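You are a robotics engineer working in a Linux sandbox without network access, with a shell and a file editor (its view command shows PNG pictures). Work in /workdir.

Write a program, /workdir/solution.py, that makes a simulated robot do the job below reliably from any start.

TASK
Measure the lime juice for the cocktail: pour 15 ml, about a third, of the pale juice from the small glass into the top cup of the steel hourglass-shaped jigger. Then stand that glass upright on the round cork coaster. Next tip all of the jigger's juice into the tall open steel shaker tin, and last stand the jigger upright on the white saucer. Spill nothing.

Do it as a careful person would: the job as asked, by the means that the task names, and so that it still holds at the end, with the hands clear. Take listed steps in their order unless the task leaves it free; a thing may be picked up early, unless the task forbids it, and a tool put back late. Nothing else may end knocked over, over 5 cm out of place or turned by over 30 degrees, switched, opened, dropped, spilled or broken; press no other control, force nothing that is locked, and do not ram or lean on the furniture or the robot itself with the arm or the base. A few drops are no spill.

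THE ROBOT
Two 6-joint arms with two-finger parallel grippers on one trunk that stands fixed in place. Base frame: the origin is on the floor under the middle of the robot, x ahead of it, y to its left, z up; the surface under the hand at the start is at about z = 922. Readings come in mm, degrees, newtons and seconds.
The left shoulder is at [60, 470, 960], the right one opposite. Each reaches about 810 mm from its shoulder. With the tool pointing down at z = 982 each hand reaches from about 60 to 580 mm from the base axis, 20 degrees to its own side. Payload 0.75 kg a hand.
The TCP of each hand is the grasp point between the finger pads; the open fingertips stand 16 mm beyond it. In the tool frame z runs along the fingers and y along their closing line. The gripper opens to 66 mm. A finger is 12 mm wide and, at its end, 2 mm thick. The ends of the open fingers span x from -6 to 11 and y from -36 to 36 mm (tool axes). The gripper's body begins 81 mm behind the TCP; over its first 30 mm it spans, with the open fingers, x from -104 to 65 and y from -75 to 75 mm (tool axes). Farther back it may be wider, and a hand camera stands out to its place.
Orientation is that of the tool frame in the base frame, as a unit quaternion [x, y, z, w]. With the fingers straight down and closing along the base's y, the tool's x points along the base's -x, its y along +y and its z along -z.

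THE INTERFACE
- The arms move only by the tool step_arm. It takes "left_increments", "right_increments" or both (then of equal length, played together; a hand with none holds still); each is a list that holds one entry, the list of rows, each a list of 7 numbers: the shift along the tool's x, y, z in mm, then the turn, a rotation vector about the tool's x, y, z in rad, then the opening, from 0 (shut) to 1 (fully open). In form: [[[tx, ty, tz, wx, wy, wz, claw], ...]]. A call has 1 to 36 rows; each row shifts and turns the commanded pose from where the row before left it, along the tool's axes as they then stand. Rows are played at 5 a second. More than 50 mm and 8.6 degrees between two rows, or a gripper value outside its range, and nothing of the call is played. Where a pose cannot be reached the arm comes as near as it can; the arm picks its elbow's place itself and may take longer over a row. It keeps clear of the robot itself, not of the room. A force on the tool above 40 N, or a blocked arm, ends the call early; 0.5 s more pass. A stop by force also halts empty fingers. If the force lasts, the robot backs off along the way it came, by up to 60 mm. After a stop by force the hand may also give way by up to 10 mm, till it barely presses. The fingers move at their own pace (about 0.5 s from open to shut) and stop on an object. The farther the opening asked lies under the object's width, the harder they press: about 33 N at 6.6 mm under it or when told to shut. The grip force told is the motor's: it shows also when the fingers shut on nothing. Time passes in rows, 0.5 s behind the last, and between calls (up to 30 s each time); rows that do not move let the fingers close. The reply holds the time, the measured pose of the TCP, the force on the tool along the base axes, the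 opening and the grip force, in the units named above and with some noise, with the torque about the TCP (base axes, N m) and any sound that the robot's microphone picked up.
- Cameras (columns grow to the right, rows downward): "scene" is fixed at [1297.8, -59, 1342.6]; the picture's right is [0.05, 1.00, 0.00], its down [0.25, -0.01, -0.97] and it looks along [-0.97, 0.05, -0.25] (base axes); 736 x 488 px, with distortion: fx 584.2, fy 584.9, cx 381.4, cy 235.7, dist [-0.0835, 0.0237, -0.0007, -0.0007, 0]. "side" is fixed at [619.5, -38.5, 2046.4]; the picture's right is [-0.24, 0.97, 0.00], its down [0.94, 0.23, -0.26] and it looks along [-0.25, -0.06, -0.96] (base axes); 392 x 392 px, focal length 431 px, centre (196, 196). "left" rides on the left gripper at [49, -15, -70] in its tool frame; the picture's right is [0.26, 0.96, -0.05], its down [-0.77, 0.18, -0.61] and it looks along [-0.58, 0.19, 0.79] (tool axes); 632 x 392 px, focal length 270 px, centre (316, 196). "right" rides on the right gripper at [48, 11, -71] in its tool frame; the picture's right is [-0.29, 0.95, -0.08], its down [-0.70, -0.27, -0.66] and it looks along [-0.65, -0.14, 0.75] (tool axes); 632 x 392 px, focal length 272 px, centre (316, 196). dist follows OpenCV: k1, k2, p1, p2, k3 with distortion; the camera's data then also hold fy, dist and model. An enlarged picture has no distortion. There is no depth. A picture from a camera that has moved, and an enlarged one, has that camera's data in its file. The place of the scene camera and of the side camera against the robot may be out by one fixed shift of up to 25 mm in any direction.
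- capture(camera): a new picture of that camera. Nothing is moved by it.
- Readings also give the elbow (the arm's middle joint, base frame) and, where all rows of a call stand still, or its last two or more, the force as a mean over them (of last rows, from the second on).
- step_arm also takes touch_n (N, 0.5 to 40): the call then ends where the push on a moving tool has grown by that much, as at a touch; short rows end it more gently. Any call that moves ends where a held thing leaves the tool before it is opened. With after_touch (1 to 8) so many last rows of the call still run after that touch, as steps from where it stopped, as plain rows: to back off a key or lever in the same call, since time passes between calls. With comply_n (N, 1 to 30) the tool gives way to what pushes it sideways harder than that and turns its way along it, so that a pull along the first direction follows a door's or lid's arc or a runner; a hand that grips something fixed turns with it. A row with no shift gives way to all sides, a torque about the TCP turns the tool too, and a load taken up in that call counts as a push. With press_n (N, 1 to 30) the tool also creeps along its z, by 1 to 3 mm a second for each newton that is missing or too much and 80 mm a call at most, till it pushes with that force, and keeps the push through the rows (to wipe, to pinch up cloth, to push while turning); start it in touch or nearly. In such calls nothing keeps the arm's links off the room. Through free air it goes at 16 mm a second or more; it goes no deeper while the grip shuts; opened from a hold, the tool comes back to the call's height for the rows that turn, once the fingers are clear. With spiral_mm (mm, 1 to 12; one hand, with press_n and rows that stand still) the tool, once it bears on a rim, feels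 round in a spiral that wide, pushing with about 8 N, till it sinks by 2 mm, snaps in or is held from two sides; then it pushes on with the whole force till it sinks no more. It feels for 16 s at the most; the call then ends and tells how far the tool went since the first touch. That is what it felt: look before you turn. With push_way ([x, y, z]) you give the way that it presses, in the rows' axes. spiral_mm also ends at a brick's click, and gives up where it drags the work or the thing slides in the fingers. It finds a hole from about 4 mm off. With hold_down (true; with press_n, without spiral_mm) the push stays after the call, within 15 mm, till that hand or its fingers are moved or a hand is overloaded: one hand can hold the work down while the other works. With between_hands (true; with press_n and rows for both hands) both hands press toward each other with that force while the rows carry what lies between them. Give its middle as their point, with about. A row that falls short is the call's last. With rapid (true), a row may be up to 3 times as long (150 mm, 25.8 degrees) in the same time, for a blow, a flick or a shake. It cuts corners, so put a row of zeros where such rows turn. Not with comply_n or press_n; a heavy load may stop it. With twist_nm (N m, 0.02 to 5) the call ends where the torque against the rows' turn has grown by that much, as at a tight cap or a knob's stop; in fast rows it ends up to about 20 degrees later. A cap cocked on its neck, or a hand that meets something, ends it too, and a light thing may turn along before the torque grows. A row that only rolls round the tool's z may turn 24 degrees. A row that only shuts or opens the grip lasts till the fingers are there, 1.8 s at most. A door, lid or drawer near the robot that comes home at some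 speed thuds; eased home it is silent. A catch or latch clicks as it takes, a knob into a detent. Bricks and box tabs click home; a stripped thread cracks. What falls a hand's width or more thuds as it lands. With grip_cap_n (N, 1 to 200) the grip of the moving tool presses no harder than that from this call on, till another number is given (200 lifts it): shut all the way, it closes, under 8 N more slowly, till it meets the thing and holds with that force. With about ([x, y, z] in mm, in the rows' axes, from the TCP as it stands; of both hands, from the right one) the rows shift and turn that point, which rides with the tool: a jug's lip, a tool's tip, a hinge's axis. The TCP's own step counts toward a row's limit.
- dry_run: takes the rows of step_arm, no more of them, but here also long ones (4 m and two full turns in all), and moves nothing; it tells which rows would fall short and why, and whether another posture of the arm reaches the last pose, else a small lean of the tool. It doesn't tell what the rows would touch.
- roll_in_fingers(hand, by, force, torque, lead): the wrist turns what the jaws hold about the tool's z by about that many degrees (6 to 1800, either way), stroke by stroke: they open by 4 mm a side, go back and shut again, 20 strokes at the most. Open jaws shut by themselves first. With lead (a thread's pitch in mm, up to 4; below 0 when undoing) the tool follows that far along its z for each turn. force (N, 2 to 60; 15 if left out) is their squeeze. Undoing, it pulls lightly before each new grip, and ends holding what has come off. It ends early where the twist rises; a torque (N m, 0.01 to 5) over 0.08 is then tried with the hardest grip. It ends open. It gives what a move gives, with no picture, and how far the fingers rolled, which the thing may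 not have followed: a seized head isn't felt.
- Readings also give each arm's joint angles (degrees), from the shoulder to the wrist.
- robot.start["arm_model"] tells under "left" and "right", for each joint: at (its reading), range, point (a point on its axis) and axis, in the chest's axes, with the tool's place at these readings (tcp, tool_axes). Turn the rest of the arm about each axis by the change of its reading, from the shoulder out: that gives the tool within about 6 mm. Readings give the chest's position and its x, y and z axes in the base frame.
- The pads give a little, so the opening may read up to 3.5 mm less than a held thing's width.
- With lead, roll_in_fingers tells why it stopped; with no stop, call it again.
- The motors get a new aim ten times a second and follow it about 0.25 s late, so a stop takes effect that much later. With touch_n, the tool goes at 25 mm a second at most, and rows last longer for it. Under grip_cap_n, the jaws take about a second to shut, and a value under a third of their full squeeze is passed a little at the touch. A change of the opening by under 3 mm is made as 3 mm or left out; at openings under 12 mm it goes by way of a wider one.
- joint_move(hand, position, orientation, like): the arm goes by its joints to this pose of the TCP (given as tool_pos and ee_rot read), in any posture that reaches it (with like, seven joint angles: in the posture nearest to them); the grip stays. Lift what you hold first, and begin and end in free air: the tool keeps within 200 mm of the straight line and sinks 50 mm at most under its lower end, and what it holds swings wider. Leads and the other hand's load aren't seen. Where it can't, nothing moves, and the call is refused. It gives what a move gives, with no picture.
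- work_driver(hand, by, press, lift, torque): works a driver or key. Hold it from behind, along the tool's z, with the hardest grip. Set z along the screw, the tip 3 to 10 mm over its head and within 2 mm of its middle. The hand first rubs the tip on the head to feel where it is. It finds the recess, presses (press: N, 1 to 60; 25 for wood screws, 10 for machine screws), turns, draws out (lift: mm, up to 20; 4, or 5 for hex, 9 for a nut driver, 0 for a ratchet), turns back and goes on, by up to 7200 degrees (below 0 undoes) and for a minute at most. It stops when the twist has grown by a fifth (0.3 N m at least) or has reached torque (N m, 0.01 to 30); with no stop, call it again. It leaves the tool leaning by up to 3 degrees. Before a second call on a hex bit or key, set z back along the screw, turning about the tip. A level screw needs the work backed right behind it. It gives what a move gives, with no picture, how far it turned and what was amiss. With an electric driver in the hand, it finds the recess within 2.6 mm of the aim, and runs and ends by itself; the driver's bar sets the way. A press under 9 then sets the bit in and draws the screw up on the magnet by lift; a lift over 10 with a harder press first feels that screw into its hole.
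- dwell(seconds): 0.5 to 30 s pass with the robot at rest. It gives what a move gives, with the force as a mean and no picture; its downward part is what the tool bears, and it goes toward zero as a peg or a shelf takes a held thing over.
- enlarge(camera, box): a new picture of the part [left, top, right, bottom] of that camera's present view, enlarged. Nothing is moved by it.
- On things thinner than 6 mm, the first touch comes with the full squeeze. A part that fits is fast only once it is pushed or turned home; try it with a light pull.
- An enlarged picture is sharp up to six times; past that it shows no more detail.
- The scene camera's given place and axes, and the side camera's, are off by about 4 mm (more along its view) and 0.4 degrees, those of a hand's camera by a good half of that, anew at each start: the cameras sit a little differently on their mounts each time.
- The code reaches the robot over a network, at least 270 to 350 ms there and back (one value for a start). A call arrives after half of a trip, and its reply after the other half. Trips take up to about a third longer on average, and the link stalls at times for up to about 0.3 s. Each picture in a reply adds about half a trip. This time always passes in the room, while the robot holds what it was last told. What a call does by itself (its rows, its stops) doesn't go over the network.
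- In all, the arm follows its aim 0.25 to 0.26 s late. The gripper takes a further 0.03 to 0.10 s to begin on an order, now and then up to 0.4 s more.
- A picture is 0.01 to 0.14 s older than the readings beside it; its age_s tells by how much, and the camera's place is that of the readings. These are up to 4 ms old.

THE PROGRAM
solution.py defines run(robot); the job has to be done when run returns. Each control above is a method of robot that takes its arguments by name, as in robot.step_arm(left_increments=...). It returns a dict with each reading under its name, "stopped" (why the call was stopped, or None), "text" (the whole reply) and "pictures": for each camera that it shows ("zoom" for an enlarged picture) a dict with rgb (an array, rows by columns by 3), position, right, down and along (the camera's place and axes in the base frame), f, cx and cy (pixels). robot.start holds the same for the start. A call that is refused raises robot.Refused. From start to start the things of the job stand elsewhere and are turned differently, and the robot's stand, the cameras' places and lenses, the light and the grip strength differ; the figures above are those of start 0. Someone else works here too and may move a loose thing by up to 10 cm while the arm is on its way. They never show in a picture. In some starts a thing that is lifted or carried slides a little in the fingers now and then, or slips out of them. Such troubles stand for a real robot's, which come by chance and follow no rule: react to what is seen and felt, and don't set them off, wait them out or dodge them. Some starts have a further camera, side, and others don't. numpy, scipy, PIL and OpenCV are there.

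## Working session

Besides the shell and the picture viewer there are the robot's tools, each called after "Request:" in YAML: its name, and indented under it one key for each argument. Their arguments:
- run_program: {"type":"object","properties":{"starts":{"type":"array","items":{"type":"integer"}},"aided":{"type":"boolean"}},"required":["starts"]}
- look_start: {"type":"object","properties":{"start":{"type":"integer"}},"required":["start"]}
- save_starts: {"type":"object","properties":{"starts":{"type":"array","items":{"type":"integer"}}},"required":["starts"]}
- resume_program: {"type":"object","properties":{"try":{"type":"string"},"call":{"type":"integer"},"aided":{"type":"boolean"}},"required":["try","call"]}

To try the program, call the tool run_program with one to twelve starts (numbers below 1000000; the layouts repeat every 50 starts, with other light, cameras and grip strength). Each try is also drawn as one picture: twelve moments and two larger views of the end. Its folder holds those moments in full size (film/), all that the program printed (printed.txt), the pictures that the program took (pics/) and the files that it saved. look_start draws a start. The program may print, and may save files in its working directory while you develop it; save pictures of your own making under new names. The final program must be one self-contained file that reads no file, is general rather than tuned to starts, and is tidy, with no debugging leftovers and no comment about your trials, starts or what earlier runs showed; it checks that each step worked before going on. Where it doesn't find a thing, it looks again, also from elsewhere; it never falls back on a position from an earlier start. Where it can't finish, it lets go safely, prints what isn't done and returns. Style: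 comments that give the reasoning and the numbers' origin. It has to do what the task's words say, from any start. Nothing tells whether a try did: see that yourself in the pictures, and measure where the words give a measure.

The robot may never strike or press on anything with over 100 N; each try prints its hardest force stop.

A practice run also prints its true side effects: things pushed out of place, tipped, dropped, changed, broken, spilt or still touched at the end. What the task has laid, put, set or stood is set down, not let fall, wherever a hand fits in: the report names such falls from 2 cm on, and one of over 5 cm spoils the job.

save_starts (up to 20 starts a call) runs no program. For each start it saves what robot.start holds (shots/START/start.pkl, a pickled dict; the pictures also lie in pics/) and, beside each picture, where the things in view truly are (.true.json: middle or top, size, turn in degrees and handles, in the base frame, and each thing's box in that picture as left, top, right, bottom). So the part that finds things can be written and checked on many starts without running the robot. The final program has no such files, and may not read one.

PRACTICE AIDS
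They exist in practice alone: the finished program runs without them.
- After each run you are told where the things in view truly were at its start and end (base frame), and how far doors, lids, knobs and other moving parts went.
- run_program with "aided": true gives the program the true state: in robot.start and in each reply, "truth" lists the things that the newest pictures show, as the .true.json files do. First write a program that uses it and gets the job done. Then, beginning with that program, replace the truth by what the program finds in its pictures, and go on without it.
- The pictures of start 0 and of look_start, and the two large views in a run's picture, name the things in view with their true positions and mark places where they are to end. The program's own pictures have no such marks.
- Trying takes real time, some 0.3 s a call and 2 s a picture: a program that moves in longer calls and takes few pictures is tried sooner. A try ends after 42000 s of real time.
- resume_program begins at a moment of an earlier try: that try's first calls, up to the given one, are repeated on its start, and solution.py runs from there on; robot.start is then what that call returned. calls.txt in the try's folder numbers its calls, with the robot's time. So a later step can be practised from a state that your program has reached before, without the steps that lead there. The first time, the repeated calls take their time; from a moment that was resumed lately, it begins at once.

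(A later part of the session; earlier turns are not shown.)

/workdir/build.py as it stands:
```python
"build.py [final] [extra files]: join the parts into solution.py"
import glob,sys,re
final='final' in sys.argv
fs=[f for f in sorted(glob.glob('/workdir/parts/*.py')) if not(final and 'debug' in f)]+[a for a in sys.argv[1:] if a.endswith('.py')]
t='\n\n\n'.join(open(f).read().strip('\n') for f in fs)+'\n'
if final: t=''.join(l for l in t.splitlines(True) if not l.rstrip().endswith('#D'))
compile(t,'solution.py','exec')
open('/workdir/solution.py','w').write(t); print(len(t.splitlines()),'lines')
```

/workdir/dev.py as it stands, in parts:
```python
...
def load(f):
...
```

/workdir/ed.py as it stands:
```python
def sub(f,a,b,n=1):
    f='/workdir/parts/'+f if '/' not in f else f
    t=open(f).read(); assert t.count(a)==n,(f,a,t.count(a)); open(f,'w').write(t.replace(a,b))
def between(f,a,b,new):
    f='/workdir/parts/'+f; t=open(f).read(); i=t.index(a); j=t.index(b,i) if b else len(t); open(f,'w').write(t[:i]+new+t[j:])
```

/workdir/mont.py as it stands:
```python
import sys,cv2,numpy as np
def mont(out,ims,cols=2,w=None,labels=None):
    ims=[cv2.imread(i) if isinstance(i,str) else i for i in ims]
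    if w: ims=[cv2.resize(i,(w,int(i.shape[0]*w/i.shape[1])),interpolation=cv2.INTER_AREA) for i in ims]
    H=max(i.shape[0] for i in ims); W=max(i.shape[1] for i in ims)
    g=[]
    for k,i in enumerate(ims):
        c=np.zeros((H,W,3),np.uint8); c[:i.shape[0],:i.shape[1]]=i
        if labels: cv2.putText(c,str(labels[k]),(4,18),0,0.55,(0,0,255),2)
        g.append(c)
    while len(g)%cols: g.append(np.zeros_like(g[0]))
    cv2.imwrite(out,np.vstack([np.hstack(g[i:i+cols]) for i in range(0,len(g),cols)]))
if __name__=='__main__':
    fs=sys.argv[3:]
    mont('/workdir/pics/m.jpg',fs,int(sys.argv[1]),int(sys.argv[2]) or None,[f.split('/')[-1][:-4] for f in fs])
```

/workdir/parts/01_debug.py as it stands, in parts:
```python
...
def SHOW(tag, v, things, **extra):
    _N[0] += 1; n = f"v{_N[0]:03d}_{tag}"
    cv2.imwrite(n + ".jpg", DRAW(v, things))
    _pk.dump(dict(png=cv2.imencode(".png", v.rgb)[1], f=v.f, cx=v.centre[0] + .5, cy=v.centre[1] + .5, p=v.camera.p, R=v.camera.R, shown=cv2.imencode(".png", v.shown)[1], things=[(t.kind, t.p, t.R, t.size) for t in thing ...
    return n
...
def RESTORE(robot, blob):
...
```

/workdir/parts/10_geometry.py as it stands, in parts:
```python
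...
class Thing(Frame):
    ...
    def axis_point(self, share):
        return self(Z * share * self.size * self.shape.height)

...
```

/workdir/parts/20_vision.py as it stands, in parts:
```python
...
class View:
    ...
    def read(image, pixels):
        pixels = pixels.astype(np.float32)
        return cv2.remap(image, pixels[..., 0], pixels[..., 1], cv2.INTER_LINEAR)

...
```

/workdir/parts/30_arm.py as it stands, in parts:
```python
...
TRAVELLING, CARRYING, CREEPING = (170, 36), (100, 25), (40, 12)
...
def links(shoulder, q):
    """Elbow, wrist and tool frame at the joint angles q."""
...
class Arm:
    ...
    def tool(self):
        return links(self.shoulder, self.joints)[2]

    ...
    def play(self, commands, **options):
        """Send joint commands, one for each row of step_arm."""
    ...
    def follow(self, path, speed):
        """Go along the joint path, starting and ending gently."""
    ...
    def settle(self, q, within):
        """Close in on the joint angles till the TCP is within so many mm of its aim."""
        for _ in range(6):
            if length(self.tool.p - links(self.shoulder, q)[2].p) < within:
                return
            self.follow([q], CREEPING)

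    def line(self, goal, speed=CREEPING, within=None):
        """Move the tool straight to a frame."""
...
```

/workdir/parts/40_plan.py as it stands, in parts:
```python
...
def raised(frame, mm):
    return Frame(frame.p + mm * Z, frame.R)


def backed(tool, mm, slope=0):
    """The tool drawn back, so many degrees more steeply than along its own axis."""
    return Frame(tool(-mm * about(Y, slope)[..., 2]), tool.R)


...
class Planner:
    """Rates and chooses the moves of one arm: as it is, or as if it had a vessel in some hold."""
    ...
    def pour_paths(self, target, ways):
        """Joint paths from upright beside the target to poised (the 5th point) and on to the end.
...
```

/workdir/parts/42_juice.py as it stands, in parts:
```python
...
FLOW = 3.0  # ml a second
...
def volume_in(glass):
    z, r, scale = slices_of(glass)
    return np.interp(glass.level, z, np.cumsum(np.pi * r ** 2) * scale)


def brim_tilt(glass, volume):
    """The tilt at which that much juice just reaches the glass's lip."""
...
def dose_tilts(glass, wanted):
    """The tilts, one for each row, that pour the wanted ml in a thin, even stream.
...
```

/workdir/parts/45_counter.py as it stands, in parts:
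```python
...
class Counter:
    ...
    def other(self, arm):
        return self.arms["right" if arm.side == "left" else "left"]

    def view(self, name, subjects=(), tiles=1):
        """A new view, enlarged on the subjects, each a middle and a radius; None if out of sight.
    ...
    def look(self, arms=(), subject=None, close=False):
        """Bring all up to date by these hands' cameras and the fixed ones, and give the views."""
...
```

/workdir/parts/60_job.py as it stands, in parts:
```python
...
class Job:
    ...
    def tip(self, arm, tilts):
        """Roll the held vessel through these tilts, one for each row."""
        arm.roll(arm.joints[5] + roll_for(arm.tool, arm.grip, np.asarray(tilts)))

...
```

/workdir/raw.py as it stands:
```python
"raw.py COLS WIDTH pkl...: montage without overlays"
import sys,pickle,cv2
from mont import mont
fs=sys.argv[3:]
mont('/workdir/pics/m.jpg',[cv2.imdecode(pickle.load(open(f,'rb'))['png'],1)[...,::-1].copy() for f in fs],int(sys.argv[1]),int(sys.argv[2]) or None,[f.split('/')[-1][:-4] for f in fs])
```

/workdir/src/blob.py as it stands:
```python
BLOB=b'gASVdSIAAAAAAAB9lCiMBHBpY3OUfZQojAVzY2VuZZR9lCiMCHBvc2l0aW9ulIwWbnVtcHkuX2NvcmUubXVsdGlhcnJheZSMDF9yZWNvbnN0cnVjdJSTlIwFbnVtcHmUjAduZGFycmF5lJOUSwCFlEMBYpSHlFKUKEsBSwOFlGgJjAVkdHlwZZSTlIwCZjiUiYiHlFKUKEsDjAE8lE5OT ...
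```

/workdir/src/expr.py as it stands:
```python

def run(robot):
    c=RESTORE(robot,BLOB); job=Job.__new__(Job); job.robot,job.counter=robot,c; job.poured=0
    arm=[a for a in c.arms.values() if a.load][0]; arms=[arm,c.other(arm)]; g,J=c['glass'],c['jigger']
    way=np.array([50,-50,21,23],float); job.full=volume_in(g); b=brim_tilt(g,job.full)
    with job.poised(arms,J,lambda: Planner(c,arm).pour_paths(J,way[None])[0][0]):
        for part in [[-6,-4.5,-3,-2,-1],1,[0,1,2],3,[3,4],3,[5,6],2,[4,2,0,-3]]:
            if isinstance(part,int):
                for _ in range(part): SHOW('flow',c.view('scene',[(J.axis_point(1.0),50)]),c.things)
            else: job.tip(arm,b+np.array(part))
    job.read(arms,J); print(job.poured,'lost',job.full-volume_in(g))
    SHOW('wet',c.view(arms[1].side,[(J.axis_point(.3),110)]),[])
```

View /workdir/pics/m.jpg

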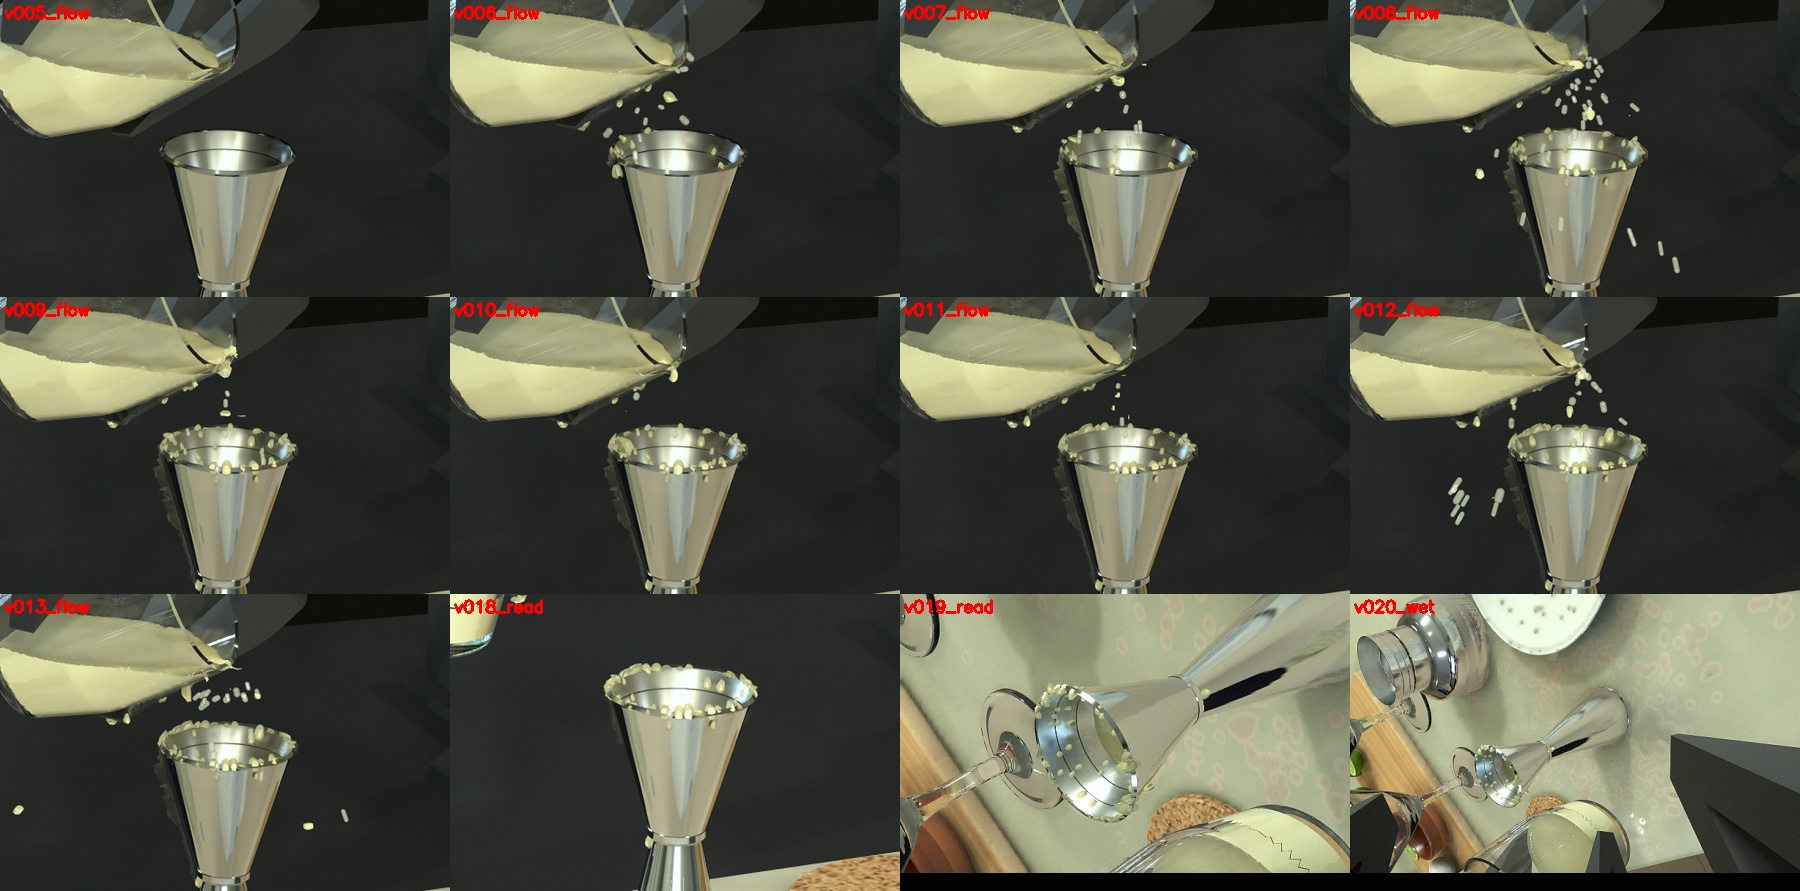

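```bash
cd /workdir && cat wet.py; cat mkexp2.py; cat blob.py; ls runs | tr '\n' ' '
```

```text
from dev import *
ims=[]
for r in sys.argv[1:]:
    for f in sorted(glob.glob(f'runs/{r}*/v*_wet.pkl'))+sorted(glob.glob(f'runs/{r}*/v*_read.pkl'))[:1]:
        v=load(f); im=v.rgb[...,::-1].astype(float); im=np.clip((im-np.median(im,(0,1)))*1.8+140,0,255).astype(np.uint8)
        ims.append(cv2.resize(im,None,fx=380/im.shape[0],fy=380/im.shape[0]))
cv2.imwrite('pics/m.jpg',np.hstack(ims))
"mkexp2.py heading spin inset gap 'tilts': a pivoted pour from the checkpoint"
import sys,subprocess
h,s,i,gap,tilts=sys.argv[1:6]
open('/workdir/src/expr.py','w').write(f'''
def run(robot):
    c=RESTORE(robot,BLOB); job=Job.__new__(Job); job.robot,job.counter=robot,c
    arm=[a for a in c.arms.values() if a.load][0]; arms=[arm,c.other(arm)]; g,J=c['glass'],c['jigger']
    g.level=30.
    for a in arms: a.sightings=[(s[0],s[1],s[2] if np.shape(s[2])==(3,) else 200*Z) for s in [(*s,0) for s in a.sightings]]
    def lipped(t,inset={i},gap={gap}):
        t=np.array(t,float); r=np.radians(t-3.8); h=gap/np.sin(r)+inset/np.tan(r)
        rim=Frame(J.axis_point(1),about(Z,{h}))
        return Planner(c,arm).holding(rim@Frame(X*(inset-22+0*h)[...,None]+h[...,None]*Z,about(Y,t))@Frame(-g.size*np.array([26.8,0,72.4]),about(Z,{s})))
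    V=volume_in(g,g.level); a=50
    c.look(arms,J,True); arm.follow([lipped(47)],CREEPING); arm.settle(lipped(a),1.6); c.look(arms,J,True); arm.settle(lipped(a),2)
    LOG('off',arm.tool.p-links(arm.shoulder,lipped(a))[2].p,'brim',brim_tilt(g,V),brim_tilt(g,V-15))
    for part in {tilts}:
        if part: arm.lead(lipped(part))
        else: SHOW('flow',c.view('scene',[(J.axis_point(1.05),45)]),[])
    f=links(arm.shoulder,lipped(a))[2]@arm.grip; arm.line(Frame(f.axis_point(0) if 0 else f.p+10*Z-about(Z,{h})[:,0]*10,about(Z,{h}+{s}))@arm.grip.inverse(),CARRYING); robot.dwell(seconds=1)
    got=job.read(arms,J)
    v=c.view(arm.side); g.level=None; fit([v],[g],shifts_of([g],1)+turns_of([g],1,arm.tool.p)); read_glass([v],g,[g])
    print('jigger',got,'glass lost',V-volume_in(g,g.level))
    SHOW('wet',c.view('scene',[(J.axis_point(.3),110)]),[])
''')
subprocess.run(['python3','build.py','src/blob.py','src/expr.py'])
"blob.py RUN TAG: write src/blob.py and tell the call to resume from"
import sys,pickle,base64,re
run,tag=sys.argv[1:]; d=f'/workdir/runs/{run}'
st=pickle.load(open(f'{d}/ck_{tag}.pkl','rb')); s=int(run.split('start')[1])
pics=st.get('pics') or {k:dict(p,rgb=p['rgb'].shape) for k,p in pickle.load(open(f'/workdir/shots/{s}/start.pkl','rb'))['pictures'].items()}
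open('/workdir/src/blob.py','w').write('BLOB='+repr(base64.b64encode(pickle.dumps((st,pics)))))
t=float([l for l in open(d+'/log.txt') if 'CHECKPOINT '+tag in l][-1].split()[-1])
print([l for l in open(d+'/calls.txt') if abs(float(l.split()[1])-t)<.6 and 'dwell' in l])
002_start1 004_start4 005_start4 006_start10 007_start10 008_start11 008_start22 008_start3 009_start11 009_start22 009_start3 010_start23 011_start23 012_start23 013_start23 014_start23 015_start23 016_start23 017_start22 018_start22 019_start22 020_start22 021_start23 022_start23 023_start1 023_start18 023_start3 025_start51 025_start53 025_start68 026_start53 
```

```bash
cd /workdir && cat > mkexp4.py <<'EOF'
"mkexp4.py 'way' 'tilts over brim (python expression)'"
import sys,subprocess
open('/workdir/src/expr.py','w').write(f'''
def run(robot):
    c=RESTORE(robot,BLOB); job=Job.__new__(Job); job.robot,job.counter=robot,c; job.poured=0
    arm=[a for a in c.arms.values() if a.load][0]; arms=[arm,c.other(arm)]; g,J=c['glass'],c['jigger']
    way=np.array({sys.argv[1]},float); job.full=volume_in(g); b=brim_tilt(g,job.full)
    def dose(ml,flow,shift):
        global FLOW; FLOW=flow; return dose_tilts(g,ml)-b-shift
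    path=lambda: Planner(c,arm).pour_paths(J,way[None])[0][0]
    for _ in range(2): arm.settle(path()[4],1); c.look(arms,J,True)
    t=np.array({sys.argv[2]}); print('off',arm.tool.p-links(arm.shoulder,path()[4])[2].p,'brim %.1f'%b,t)
    job.tip(arm,b+t)
    SHOW('flow',c.view('scene',[(J.axis_point(.9),55)]),[])
    arm.follow(path()[4::-1],CARRYING)
    job.read(arms,J); print('jigger %.1f lost %.1f'%(job.poured,job.full-volume_in(g)))
    SHOW('wet',c.view('scene',[(J.axis_point(.1),100)]),[])
''')
subprocess.run(['python3','build.py','src/blob.py','src/expr.py'])
EOF
python3 mkexp4.py '[50,-50,21,15]' 'dose(15,3,1.3)'
```

```text
1782 lines
```

Request:
resume_program:
  try: "025_start53"
  call: 71

```text
start 53: the program ran to its end; ended at 205 s after 28 calls; force stops 0; side effects: lime glass is still touched; picture: runs/027_start53/film.png
truly, at the start (base frame, mm): lime juice glass middle [424.0, -60.0, 961.0], turned -9.0 degrees; jigger middle [523.0, 49.0, 986.0], turned -18.0 degrees; coaster top [439.0, 176.0, 931.0], turned 81.0 degrees; shaker tin middle [616.0, -202.0, 1008.0], turned -134.0 degrees; salt saucer top [654.0, 25.0, 932.0], turned 75.0 degrees; garnish board middle [395.0, 466.0, 949.0], turned 98.0 degrees; egg middle [446.0, 456.0, 961.0], turned -37.0 degrees; terracotta dish middle [519.0, 427.0, 961.0], turned 96.0 degrees; bottle cap middle [407.0, 295.0, 937.0], turned 73.0 degrees; lime wheel middle [498.0, 588.0, 943.0], turned 121.0 degrees; orange liqueur bottle middle [492.0, -274.0, 1034.0], turned 149.0 degrees; lime middle [425.0, 699.0, 949.0], turned 125.0 degrees; mezcal bottle middle [597.0, -358.0, 1100.0], turned 177.0 degrees; bottle pourer middle [597.0, -358.0, 1298.0], turned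 177.0 degrees; cutting board middle [560.0, 500.0, 933.0], turned 97.0 degrees; martini glass middle [548.0, 277.0, 1008.0], turned 90.0 degrees
truly, at the end (base frame, mm): lime juice glass middle [470.0, -13.0, 1071.0], turned 8.0 degrees; jigger middle [523.0, 50.0, 986.0], turned -18.0 degrees; coaster top [439.0, 176.0, 931.0], turned 81.0 degrees; shaker tin middle [616.0, -202.0, 1008.0], turned -134.0 degrees; salt saucer top [654.0, 25.0, 932.0], turned 75.0 degrees; orange liqueur bottle middle [492.0, -274.0, 1034.0], turned 149.0 degrees; saucer middle [654.0, 25.0, 935.0], turned 75.0 degrees; coaster middle [439.0, 176.0, 928.0], turned 81.0 degrees; shaker cap middle [659.0, 171.0, 1011.0], turned 123.0 degrees; shaker strainer top middle [659.0, 169.0, 963.0], turned 125.0 degrees; mezcal bottle middle [597.0, -358.0, 1100.0], turned 177.0 degrees; bottle pourer middle [597.0, -358.0, 1298.0], turned 177.0 degrees; martini glass middle [548.0, 277.0, 1008.0], turned 90.0 degrees; bottle cap middle [407.0, 295.0, 937.0], turned 73.0 degrees; martini glass middle [663.0, 313.0, 1008.0], turned -89.0 degrees
off [-0.7 -0.3  0.5] brim 59.0 [-6.9 -5.4 -3.9 -2.4 -1.2 -0.1  1.   2.1  2.4  2.6  2.8  3.1  3.3  3.5  3.8  4.   4.2  4.5  4.7  5.   5.2  5.5  5.7  6.   6.2  6.5  6.7  7.   7.2  7.5  7.7  8.   6.5  5.   3.   1. ]
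jigger 2.1 lost 2.1
```

```bash
cd /workdir && python3 mkexp4.py '[50,-50,21,15]' 'dose(15,8,1.3)'
```

```text
1782 lines
```

Request:
resume_program:
  try: "025_start53"
  call: 71

```text
start 53: the program ran to its end; ended at 202 s after 28 calls; force stops 0; side effects: lime glass is still touched; picture: runs/028_start53/film.png
truly, at the start (base frame, mm): lime juice glass middle [424.0, -60.0, 961.0], turned -9.0 degrees; jigger middle [523.0, 49.0, 986.0], turned -18.0 degrees; coaster top [439.0, 176.0, 931.0], turned 81.0 degrees; shaker tin middle [616.0, -202.0, 1008.0], turned -134.0 degrees; salt saucer top [654.0, 25.0, 932.0], turned 75.0 degrees; garnish board middle [395.0, 466.0, 949.0], turned 98.0 degrees; egg middle [446.0, 456.0, 961.0], turned -37.0 degrees; terracotta dish middle [519.0, 427.0, 961.0], turned 96.0 degrees; bottle cap middle [407.0, 295.0, 937.0], turned 73.0 degrees; lime wheel middle [498.0, 588.0, 943.0], turned 121.0 degrees; orange liqueur bottle middle [492.0, -274.0, 1034.0], turned 149.0 degrees; lime middle [425.0, 699.0, 949.0], turned 125.0 degrees; mezcal bottle middle [597.0, -358.0, 1100.0], turned 177.0 degrees; bottle pourer middle [597.0, -358.0, 1298.0], turned 177.0 degrees; cutting board middle [560.0, 500.0, 933.0], turned 97.0 degrees; martini glass middle [548.0, 277.0, 1008.0], turned 90.0 degrees
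truly, at the end (base frame, mm): lime juice glass middle [469.0, -15.0, 1075.0], turned 7.0 degrees; jigger middle [518.0, 48.0, 986.0], turned -14.0 degrees; coaster top [439.0, 176.0, 931.0], turned 81.0 degrees; shaker tin middle [616.0, -202.0, 1008.0], turned -134.0 degrees; salt saucer top [654.0, 25.0, 932.0], turned 75.0 degrees; orange liqueur bottle middle [492.0, -274.0, 1034.0], turned 149.0 degrees; saucer middle [654.0, 25.0, 935.0], turned 75.0 degrees; coaster middle [439.0, 176.0, 928.0], turned 81.0 degrees; shaker cap middle [659.0, 171.0, 1011.0], turned 123.0 degrees; shaker strainer top middle [659.0, 169.0, 963.0], turned 125.0 degrees; mezcal bottle middle [597.0, -358.0, 1100.0], turned 177.0 degrees; bottle pourer middle [597.0, -358.0, 1298.0], turned 177.0 degrees; martini glass middle [548.0, 277.0, 1008.0], turned 90.0 degrees; bottle cap middle [407.0, 295.0, 937.0], turned 73.0 degrees; martini glass middle [663.0, 313.0, 1008.0], turned -89.0 degrees
off [-1.   0.2  0.5] brim 59.0 [-4.7 -3.2 -1.7 -0.2  1.   2.1  3.2  4.3  5.   5.8  6.5  7.3  8.1  8.9  9.7 10.5  9.   7.5  5.5  3.5]
jigger 15.1 lost 19.6
```

```bash
cd /workdir && python3 raw.py 4 450 $(for r in 027 028; do ls runs/$r*/v*_flow.pkl runs/$r*/v*_read.pkl runs/$r*/v*_wet.pkl; done)
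```

```text
(no output)
```

View /workdir/pics/m.jpg

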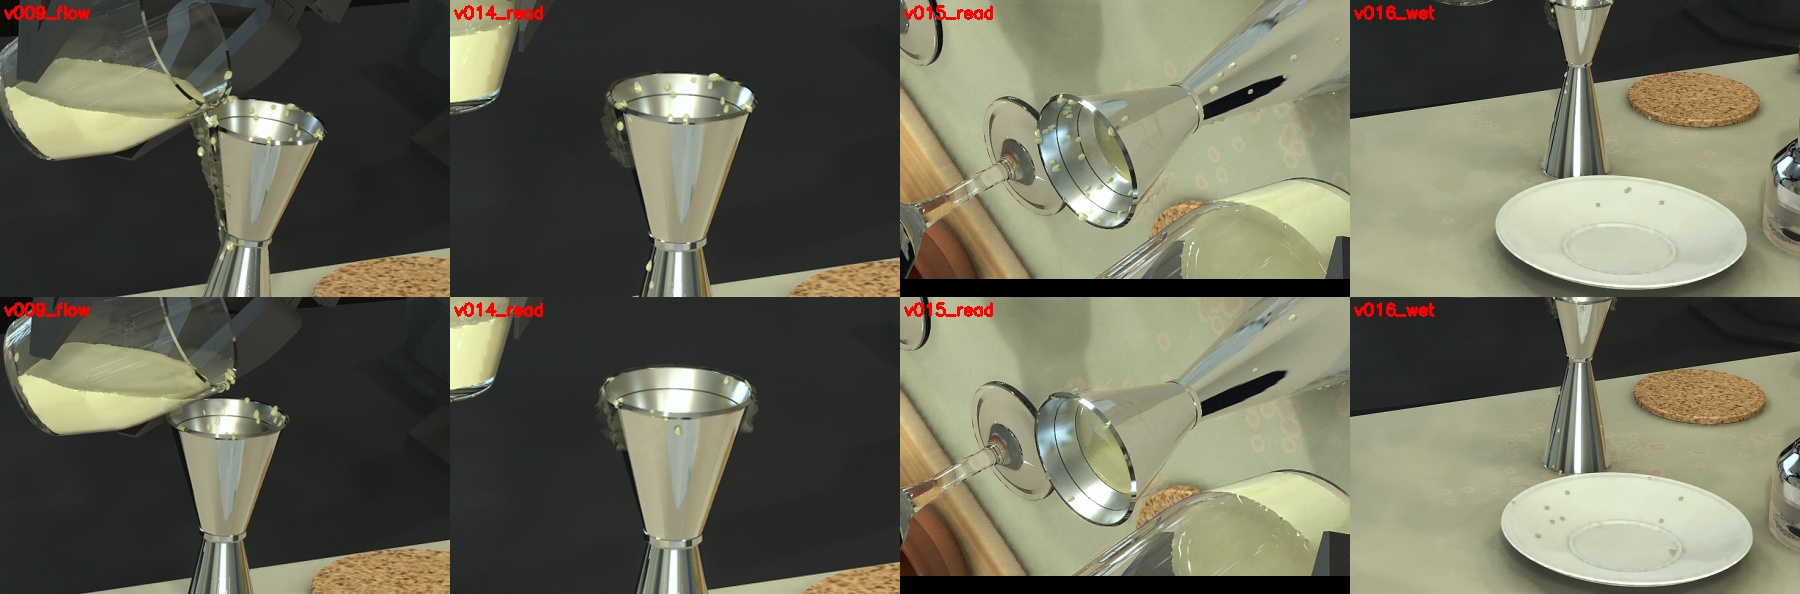

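```bash
cd /workdir && for r in 027 028; do cut -c1-150 runs/$r*/log.txt | grep -v "errors\|v0"; cut -c1-190 runs/$r*/moves.txt; done; cat t17.py; cat dev.py
```

```text
[1]   load 4 0 [0. 0. 0.] 0.00 
[2] look left jigger tool [ 0.2 -0.3 -0.5] [-0.  -0.4 -0.1] shares [0.4 0.5 0.4 0.3]
[2]   grip [ 3.  -1.1 33.8] [  1.1 -31.6] tilt 50.92 [0.3 0.6 0.3 0.4]
[2] look right jigger tool [-0.1  0.5 -0.9] [ 0.  -0.1 -0.1] shares [0.4 0.5 0.4 0.3]
[3]   load 4 0 [0. 0. 0.] 0.00 
[4] look left jigger tool [-0.5  0.1 -0. ] [0.  0.2 0.1] shares [0.4 0.5 0.4 0.3]
[4]   grip [ 2.9 -1.2 33.8] [  1.2 -31.8] tilt 51.12 [0.3 0.6 0.3 0.4]
[4] look right jigger tool [-0.5  0.2 -0.1] [-0.  -0.1 -0. ] shares [0.4 0.5 0.4 0.3]
[5]   load 4 -6 [ 2. -0.  2.] 29.38 SLID
[6]   load 4 0 [0. 0. 0.] 0.00 
[7] look left jigger tool [ 1.2  0.8 -0.7] [-0.4  0.1 -0. ] shares [0.4 0.5 0.4 0.3]
[7]   grip [ 1.7 -0.7 37. ] [  1.2 -36.3] tilt 3.92 [0.5 0.4 0.3 0.2]
[7] look right jigger tool [ 0.9 -0.3  0.9] [-0.1  0.2  0.1] shares [0.4 0.5 0.4 0.3]
[7] glass level 30.80 ml 57.50 peak 134.26 size 102.71
[7]   jigger step -0.00 1.85 seen from [109.]
[7]   jigger step 0.00 1.85 seen from [97.]
[7] POURED 2.12 glass lost 2.12
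t157 l n6 tcp [ 496.8    0.3 1068.4] q [-43.  32.  53. -13.  56. -42.] lag [-0.1  3.1 -0.6  0.5  0.9 -0.2] F [14.3, -13.1, 1.8] w 54.9 31.7  
t159 l n5 tcp [ 499.8    2.3 1068.2] q [-43.  32.  53. -12.  56. -43.] lag [-0.   3.  -0.9  0.1  0.9 -0.1] F [21.8, -19.7, 6.1] w 54.9 30.9  
t161 l n5 tcp [ 498.5    2.1 1067.7] q [-43.  31.  54. -13.  55. -43.] lag [ 0.   2.7 -0.5  0.5  0.4 -0.1] F [21.0, -20.1, 8.0] w 54.9 31.5  
t163 l n5 tcp [ 497.8    1.4 1067.7] q [-43.  31.  54. -13.  55. -42.] lag [0.1 0.6 0.1 0.2 0.3 0.1] F [-0.3, -0.4, 2.4] w 54.9 31.6  
t165 l n5 tcp [ 498.1    2.2 1067.2] q [-43.  32.  53. -12.  56. -43.] lag [0.1 0.5 0.1 0.3 0.4 0. ] F [-18.6, 18.1, -8.5] w 54.9 31.6  
t167 l n5 tcp [ 498.1    2.3 1067.2] q [-43.  31.  53. -12.  56. -43.] lag [0.1 0.3 0.1 0.4 0.5 0.2] F [-6.5, 6.5, 1.2] w 54.9 31.5  
t173 l n5 tcp [ 498.6    0.8 1066.5] q [-43.  32.  53. -12.  56. -43.] lag [0.3 0.2 0.1 0.2 0.3 0.1] F [-17.8, 16.7, -7.8] w 54.9 31.2  
t175 l n5 tcp [ 498.6    0.4 1066.6] q [-43.  32.  53. -12.  56. -43.] lag [ 0.2  0.3 -0.1  0.1  0.2  0.1] F [3.8, -2.7, 8.6] w 54.9 31.3  
t177 l n5 tcp [ 498.2    0.7 1066. ] q [-43.  32.  53. -12.  56. -43.] lag [ 0.2  0.4 -0.7  0.1  0.3  0.1] F [-0.1, -0.6, 5.1] w 54.9 31.2  
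t189 l n36 tcp [ 496.7    0.8 1054.5] q [-43.  32.  53. -12.  56. -56.] lag [ 0.1  1.  -0.2  0.3  0.6 -0.1] F [-5.9, 4.1, -2.2] w 54.9 30.6  
t194 l n17 tcp [ 476.3  -25.1 1068.6] q [-60.  33.  58.  50.  54. -61.] lag [ 0.4  0.5  0.  -0.3 -0.1  0.1] F [-1.6, 5.4, 0.8] w 54.9 30.8  
[1]   load 4 0 [0. 0. 0.] 0.00 
[2] look left jigger tool [-0.2 -0.1 -0.3] [-0.  -0.1 -0. ] shares [0.4 0.5 0.4 0.3]
[2]   grip [ 2.7 -1.2 33.9] [  1.  -31.9] tilt 51.14 [0.3 0.6 0.3 0.4]
[2] look right jigger tool [-0.5  0.5 -1. ] [ 0.  -0.1 -0.2] shares [0.4 0.5 0.4 0.3]
[3]   load 4 0 [0. 0. 0.] 0.00 
[3] look left jigger tool [ 0.3 -0.1  0.1] [-0.  -0.2 -0. ] shares [0.4 0.5 0.3 0.3]
[3]   grip [ 2.9 -1.2 33.8] [  1.2 -31.8] tilt 51.16 [0.3 0.6 0.3 0.4]
[4] look right jigger tool [ 0.   0.4 -0.4] [ 0. -0.  0.] shares [0.4 0.5 0.3 0.3]
[5]   load 4 0 [0. 0. 0.] 0.00 
[5]   track jigger 0.22 found 197.49 [-6.  0.  0.] MOVED
[6]   load 4 0 [0. 0. 0.] 0.00 
[7] look left jigger tool [ 0.8  0.6 -1.7] [-0.3  0.2  0. ] shares [0.5 0.5 0.4 0.3]
[7]   grip [ 2.4 -0.6 33.5] [  1.5 -30.9] tilt 1.91 [0.4 0.4 0.2 0.3]
[7] look right jigger tool [2.  0.2 1.5] [-0.1  0.4  0.1] shares [0.5 0.5 0.4 0.3]
[7] glass level 24.00 ml 39.98 peak 148.38 size 102.71
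[8]   jigger step 0.00 17.13 seen from [109.]
[8]   jigger step 0.17 15.06 seen from [96.8]
[8] POURED 15.06 glass lost 19.64
t157 l n6 tcp [ 496.6   -0.  1066.9] q [-43.  32.  53. -13.  56. -42.] lag [-0.   3.  -0.2  0.1  0.5  0.1] F [21.1, -20.1, 6.3] w 54.9 31.7  
t159 l n5 tcp [ 497.7    1.7 1066.6] q [-43.  32.  53. -12.  56. -43.] lag [-0.1  3.1 -0.5 -0.2  0.9  0.3] F [0.8, -0.9, -7.5] w 54.9 30.9  
t161 l n5 tcp [ 498.2    2.  1067. ] q [-43.  32.  53. -13.  56. -43.] lag [ 0.   3.1 -0.9  0.2  1.5 -0. ] F [7.7, -6.6, -2.0] w 54.9 31.3  
t163 l n5 tcp [ 499.     0.8 1067.8] q [-43.  31.  54. -13.  55. -43.] lag [ 0.   2.8 -0.4 -0.   0.6  0.1] F [14.5, -14.5, 2.6] w 54.9 30.8  
t165 l n5 tcp [ 498.4    0.9 1067.5] q [-43.  31.  54. -12.  55. -43.] lag [-0.1  0.7  0.   0.2  0.1  0. ] F [-7.6, 5.3, -0.9] w 54.9 31.8  
t167 l n5 tcp [ 497.6    1.5 1067.4] q [-43.  31.  53. -13.  56. -42.] lag [-0.1  0.5  0.2 -0.1  0.   0.3] F [-10.4, 7.7, -3.1] w 54.9 31.0  
t173 l n5 tcp [ 496.3    1.1 1065.5] q [-43.  32.  53. -12.  56. -43.] lag [ 0.2  0.4  0.3  0.4  0.1 -0.2] F [-12.4, 13.1, -4.8] w 54.9 31.3  
t175 l n5 tcp [ 499.1    0.5 1066.7] q [-43.  32.  53. -12.  55. -43.] lag [-0.1  0.4  0.3  0.3  0.  -0.1] F [-2.2, 0.1, 4.2] w 54.9 31.3  
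t177 l n5 tcp [ 497.9    0.8 1065.9] q [-43.  32.  53. -12.  56. -43.] lag [-0.1  0.7 -0.3  0.3  0.5 -0.3] F [-10.5, 7.2, -2.6] w 54.9 31.0  
t186 l n20 tcp [ 500.3    1.8 1062.7] q [-43.  32.  53. -12.  56. -60.] lag [ 0.1  0.9 -0.1  0.3  0.4 -0.6] F [-4.3, 5.1, -1.9] w 54.9 31.0  
t191 l n18 tcp [ 475.8  -27.3 1073.4] q [-60.  33.  57.  49.  54. -60.] lag [ 0.3  0.6 -0.3 -0.7  0.2  0.6] F [-1.5, 5.1, 0.3] w 54.9 31.3  
from dev import *
ims=[]
for f in sys.argv[2:]:
    v=load(f); ims.append(np.clip(v.rgb[...,::-1]**.8*3.3,0,255).astype(np.uint8))
mont('pics/m.jpg',ims,int(sys.argv[1]),900)
"development helpers"
import glob,pickle,json,os,sys,time
os.environ.setdefault('OMP_NUM_THREADS','1')
for _f in sorted(glob.glob('/workdir/parts/*.py')): exec(compile(open(_f).read(),_f,'exec'))
from mont import mont
cv2.setNumThreads(1)
np.set_printoptions(linewidth=220,suppress=True,precision=1)
NAMES={'glass':'lime juice glass','jigger':'jigger','tin':'shaker tin','saucer':'salt saucer','coaster':'coaster','liqueur bottle':'orange liqueur bottle','mezcal bottle':'mezcal bottle','martini glass':'martini glass','bottle cap':'bottle cap'}
def truth(s):
    f=f'/workdir/shots/{s%50}/pics/000_scene.true.json'
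    if not os.path.exists(f): return []
    tr=json.load(open(f))['things']; z0=tr[0]['foot_top_z'][0]; out=[]
    for k,n in NAMES.items():
        for t in [t for t in tr if t['name']==n][:1+(k=='martini glass')]: out.append(Thing(k,[*t.get('centre',t.get('top'))[:2],z0]))
    return out
def undist(p):
    if 'dist' not in p: return p
    K=np.array([[p['f'],0,p['cx']],[0,p['fy'],p['cy']],[0,0,1]]); N=K.copy(); N[1,1]=p['f']
    return dict(p,rgb=cv2.undistort(p['rgb'],K,np.array(p['dist'],float),None,N))
def draw(v,things,s=1):
    im=cv2.resize((v.rgb[...,::-1]*(.5+.5*v.shown[...,None])+[60,0,0]*(1-v.shown[...,None])).astype(np.uint8),None,fx=s,fy=s,interpolation=cv2.INTER_CUBIC)
    for th in things:
        for u in v.project(v.trace(th,things)[0]):
            if abs(u).max()<5000: cv2.circle(im,tuple((((u+.5)*s-.5)*16).round().astype(int)),12,(0,0,255),-1,cv2.LINE_AA,4)
    return im

def load(f):
    d=pickle.load(open(f,'rb')); d['rgb']=cv2.imdecode(d['png'],1)
    v=View(d,Frame(d['p'],d['R'])); v.shown=cv2.imdecode(d['shown'],0)
    T=[]
    for k,p,R,s in d['things']:
        t=Thing(k,p,R); t.size=s; T.append(t)
    v.things=T; v.d=d; v.D={t.kind:t for t in T}
    return v
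```

```bash
cd /workdir && cat > src/expr.py <<'EOF'
def run(robot):
    c=RESTORE(robot,BLOB); arm=[a for a in c.arms.values() if a.load][0]
    np.set_printoptions(precision=2)
    def P(tag): print(tag,'%.0f'%arm.reply['time'],(arm.tool.p-p0).round(1),arm.readings-arm.command,file=open('o.txt','a'))
    def wait(s):
        arm.reply=robot.dwell(seconds=s); P('dwell')
    def still(n):
        arm.play(np.tile(arm.command,(n,1))); P('still')
    def roll(d,n):
        cm=np.tile(arm.command,(n,1)); cm[:,5]+=np.linspace(0,d,n); arm.play(cm); P('roll')
    t=arm.tool; p0=t.p
    arm.line(raised(t,30)); P('up'); wait(2); wait(6); still(30); roll(12,30); roll(-12,30)
    arm.line(raised(t,10)); P('down'); wait(2); wait(6); still(30); roll(12,30); roll(-12,30); roll(12,30); roll(-12,30)
    arm.line(raised(t,30)); arm.line(raised(t,10)); P('down')
    arm.play(np.linspace(arm.command,arm.readings-arm.lags.mean(0),3)); P('relax'); roll(12,30); roll(-12,30)
    print(arm.lags,file=open('o.txt','a'))
EOF
python3 build.py src/blob.py src/expr.py
```

```text
1784 lines
```

Request:
resume_program:
  try: "025_start53"
  call: 71

```text
start 53: the program ran to its end; ended at 255 s after 19 calls; force stops 0; side effects: lime glass tipped; lime glass is still touched; picture: runs/029_start53/film.png
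truly, at the start (base frame, mm): lime juice glass middle [424.0, -60.0, 961.0], turned -9.0 degrees; jigger middle [523.0, 49.0, 986.0], turned -18.0 degrees; coaster top [439.0, 176.0, 931.0], turned 81.0 degrees; shaker tin middle [616.0, -202.0, 1008.0], turned -134.0 degrees; salt saucer top [654.0, 25.0, 932.0], turned 75.0 degrees; garnish board middle [395.0, 466.0, 949.0], turned 98.0 degrees; egg middle [446.0, 456.0, 961.0], turned -37.0 degrees; terracotta dish middle [519.0, 427.0, 961.0], turned 96.0 degrees; bottle cap middle [407.0, 295.0, 937.0], turned 73.0 degrees; lime wheel middle [498.0, 588.0, 943.0], turned 121.0 degrees; orange liqueur bottle middle [492.0, -274.0, 1034.0], turned 149.0 degrees; lime middle [425.0, 699.0, 949.0], turned 125.0 degrees; mezcal bottle middle [597.0, -358.0, 1100.0], turned 177.0 degrees; bottle pourer middle [597.0, -358.0, 1298.0], turned 177.0 degrees; cutting board middle [560.0, 500.0, 933.0], turned 97.0 degrees; martini glass middle [548.0, 277.0, 1008.0], turned 90.0 degrees
truly, at the end (base frame, mm): lime juice glass middle [493.0, 15.0, 1090.0], turned -4.0 degrees; jigger middle [523.0, 49.0, 986.0], turned -18.0 degrees; coaster top [439.0, 176.0, 931.0], turned 81.0 degrees; shaker tin middle [616.0, -202.0, 1008.0], turned -134.0 degrees; salt saucer top [654.0, 25.0, 932.0], turned 75.0 degrees; saucer middle [654.0, 25.0, 935.0], turned 75.0 degrees; orange liqueur bottle middle [492.0, -274.0, 1034.0], turned 149.0 degrees; coaster middle [439.0, 176.0, 928.0], turned 81.0 degrees; shaker cap middle [659.0, 171.0, 1011.0], turned 123.0 degrees; shaker strainer top middle [659.0, 169.0, 963.0], turned 125.0 degrees; martini glass middle [548.0, 277.0, 1008.0], turned 90.0 degrees; mezcal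 bottle middle [597.0, -358.0, 1100.0], turned 177.0 degrees; bottle pourer middle [597.0, -358.0, 1298.0], turned 177.0 degrees; bottle cap middle [407.0, 295.0, 937.0], turned 73.0 degrees; martini glass middle [663.0, 313.0, 1008.0], turned -89.0 degrees; terracotta dish middle [519.0, 427.0, 961.0], turned 96.0 degrees
```

```bash
cd /workdir && cat runs/029*/o.txt
```

```text
up 158 [ 0.5  1.2 29.6] [-0.03  0.82 -0.03  0.1   0.62  0.07]
dwell 161 [ 0.5  1.2 29.6] [-0.03  0.82 -0.03  0.1   0.62  0.07]
dwell 167 [ 0.5  1.2 29.6] [-0.03  0.82 -0.03  0.1   0.62  0.07]
still 174 [ 0.5  1.2 29.6] [-0.03  0.82 -0.03  0.1   0.62  0.07]
roll 181 [ 2.3  1.8 29.2] [ 0.07  1.12 -0.51  0.3   0.83 -0.26]
roll 188 [ 2.3  1.8 26.7] [ 0.08  1.09 -0.03  0.22  0.55  0.09]
down 191 [-0.2 -0.2 10.1] [ 0.    3.19 -0.34  0.43  0.6  -0.09]
dwell 194 [-0.2 -0.2 10.1] [ 0.    3.19 -0.34  0.43  0.6  -0.09]
dwell 200 [-0.2 -0.2 10.1] [ 0.    3.19 -0.34  0.43  0.6  -0.09]
still 207 [-0.2 -0.2 10.2] [ 0.03  3.13 -0.21  0.31  0.47 -0.02]
roll 214 [-0.3 -0.6  9.8] [ 0.05  3.    0.2   0.04  0.05 -0.23]
roll 221 [-0.6  0.2 10.4] [ 0.06  2.99 -0.01  0.19  0.44  0.29]
roll 228 [-0.4  0.7 10.1] [ 0.11  2.97  0.05  0.2   0.47 -0.4 ]
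roll 235 [ 0.2  1.1 10.6] [ 0.1   3.04 -0.19  0.49  0.63  0.11]
down 240 [-0.2 -0.7 10.7] [-0.06  3.16 -0.34  0.44  0.44 -0.18]
relax 241 [-0.6  0.1 12.5] [ 0.11  1.87 -0.41  0.35  0.96  0.01]
roll 248 [-0.  -0.7 12.4] [ 0.07  1.9  -0.34  0.38  0.57 -0.33]
roll 255 [-0.1  0.4 10.9] [ 0.11  1.83 -0.05  0.48  0.64  0.06]
[[ 0.18  3.16  0.46  0.44  0.44  0.08]
 [-0.06  0.53 -0.34  0.28  0.18 -0.18]]
```

```bash
cd /workdir && cat > t23.py <<'EOF'
from dev import *
ims=[]
for f in sys.argv[1:]:
    v=load(f); a=cv2.GaussianBlur(v.rgb.astype(np.float32),(0,0),1); p=np.log(a[...,0]+5)-np.log(a[...,1]+5)
    ims+= [np.repeat(np.clip((p-np.median(p))*2000+60,0,255).astype(np.uint8)[...,None],3,2)]
mont('pics/m.jpg',ims,3,600)
EOF
python3 t23.py runs/026*/v020_wet.pkl runs/027*/v013_look.pkl runs/028*/v013_look.pkl runs/025_start53/v*wet.pkl runs/027*/v016_wet.pkl runs/028*/v016_wet.pkl
```

```text
(no output)
```

View /workdir/pics/m.jpg

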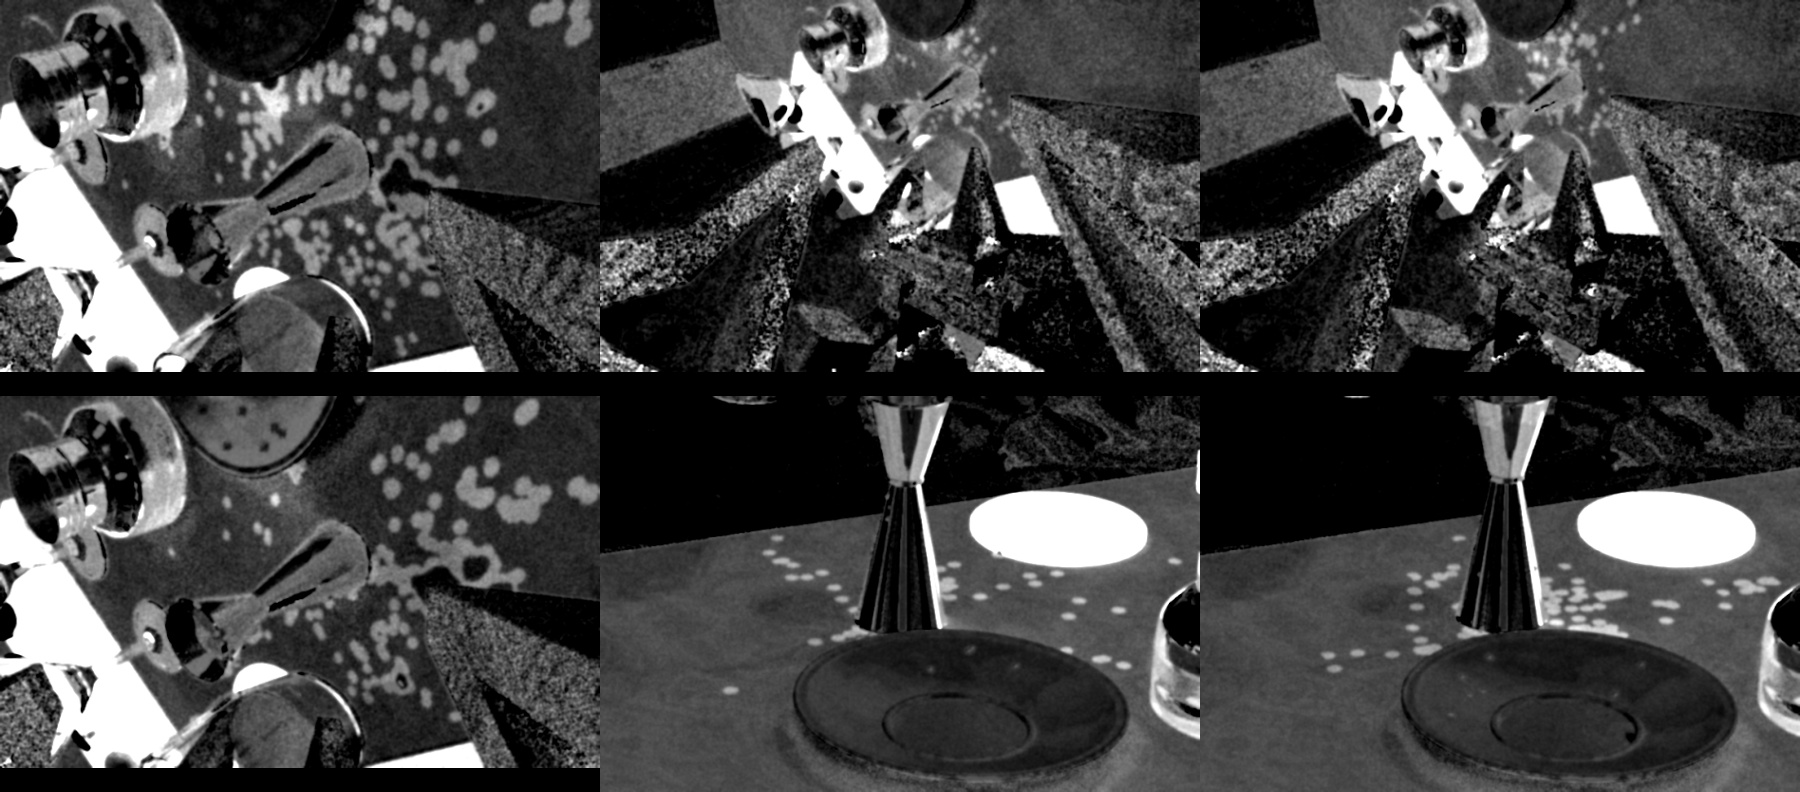

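```bash
cd /workdir && python3 - <<'EOF'
from ed import sub
sub('mkexp4.py',"for _ in range(2): arm.settle(path()[4],1); c.look(arms,J,True)","for _ in range(2): arm.settle(path()[4],1.5); arm.play(np.linspace(arm.command,arm.readings-arm.lags.mean(0),3)); c.look(arms,J,True)") if 0 else None
t=open('mkexp4.py').read()
t=t.replace("for _ in range(2): arm.settle(path()[4],1); c.look(arms,J,True)","arm.settle(path()[4],1.5); arm.play(np.linspace(arm.command,arm.readings-arm.lags.mean(0),3)); c.look(arms,J,True)")
t=t.replace("job.tip(arm,b+t)","job.tip(arm,b+t); print('after',arm.tool.p-links(arm.shoulder,path()[4])[2].p)")
t=t.replace(",'brim %.1f'%b,t)",",'brim %.1f'%b,t.max().round(1),len(t))")
t=t.replace("SHOW('wet',c.view('scene',[(J.axis_point(.1),100)]),[])","arm.line(backed(raised(arm.tool,60),60),CARRYING); [SHOW('wet',c.view(n,[(J.axis_point(.1),130)]),[]) for n in ('scene',arms[1].side)]")
open('mkexp4.py','w').write(t)
EOF
python3 mkexp4.py '[50,-50,21,20]' 'dose(15,3,1.3)'
```

```text
1782 lines
```

Request:
resume_program:
  try: "025_start53"
  call: 71

```text
start 53: the program ran to its end; ended at 199 s after 24 calls; force stops 0; side effects: lime glass is still touched; picture: runs/030_start53/film.png
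truly, at the start (base frame, mm): lime juice glass middle [424.0, -60.0, 961.0], turned -9.0 degrees; jigger middle [523.0, 49.0, 986.0], turned -18.0 degrees; coaster top [439.0, 176.0, 931.0], turned 81.0 degrees; shaker tin middle [616.0, -202.0, 1008.0], turned -134.0 degrees; salt saucer top [654.0, 25.0, 932.0], turned 75.0 degrees; garnish board middle [395.0, 466.0, 949.0], turned 98.0 degrees; egg middle [446.0, 456.0, 961.0], turned -37.0 degrees; terracotta dish middle [519.0, 427.0, 961.0], turned 96.0 degrees; bottle cap middle [407.0, 295.0, 937.0], turned 73.0 degrees; lime wheel middle [498.0, 588.0, 943.0], turned 121.0 degrees; orange liqueur bottle middle [492.0, -274.0, 1034.0], turned 149.0 degrees; lime middle [425.0, 699.0, 949.0], turned 125.0 degrees; mezcal bottle middle [597.0, -358.0, 1100.0], turned 177.0 degrees; bottle pourer middle [597.0, -358.0, 1298.0], turned 177.0 degrees; cutting board middle [560.0, 500.0, 933.0], turned 97.0 degrees; martini glass middle [548.0, 277.0, 1008.0], turned 90.0 degrees
truly, at the end (base frame, mm): lime juice glass middle [415.0, -1.0, 1177.0], turned 4.0 degrees; jigger middle [523.0, 49.0, 986.0], turned -18.0 degrees; coaster top [439.0, 176.0, 931.0], turned 81.0 degrees; shaker tin middle [616.0, -202.0, 1008.0], turned -134.0 degrees; salt saucer top [654.0, 25.0, 932.0], turned 75.0 degrees; orange liqueur bottle middle [492.0, -274.0, 1034.0], turned 149.0 degrees; mezcal bottle middle [597.0, -358.0, 1100.0], turned 177.0 degrees; bottle pourer middle [597.0, -358.0, 1298.0], turned 177.0 degrees; saucer middle [654.0, 25.0, 935.0], turned 75.0 degrees; coaster middle [439.0, 176.0, 928.0], turned 81.0 degrees; shaker cap middle [659.0, 171.0, 1011.0], turned 123.0 degrees; martini glass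 middle [548.0, 277.0, 1008.0], turned 90.0 degrees; shaker strainer top middle [659.0, 169.0, 963.0], turned 125.0 degrees; bottle cap middle [407.0, 295.0, 937.0], turned 73.0 degrees; martini glass middle [663.0, 313.0, 1008.0], turned -89.0 degrees
off [ 0.9  0.4 -2.7] brim 59.0 8.0 36
after [-0.6 -0.4 -2.2]
jigger 13.9 lost 16.1
```

```bash
cd /workdir && python3 mkexp4.py '[50,-50,21,20]' 'dose(15,7,1.3)'
```

```text
1782 lines
```

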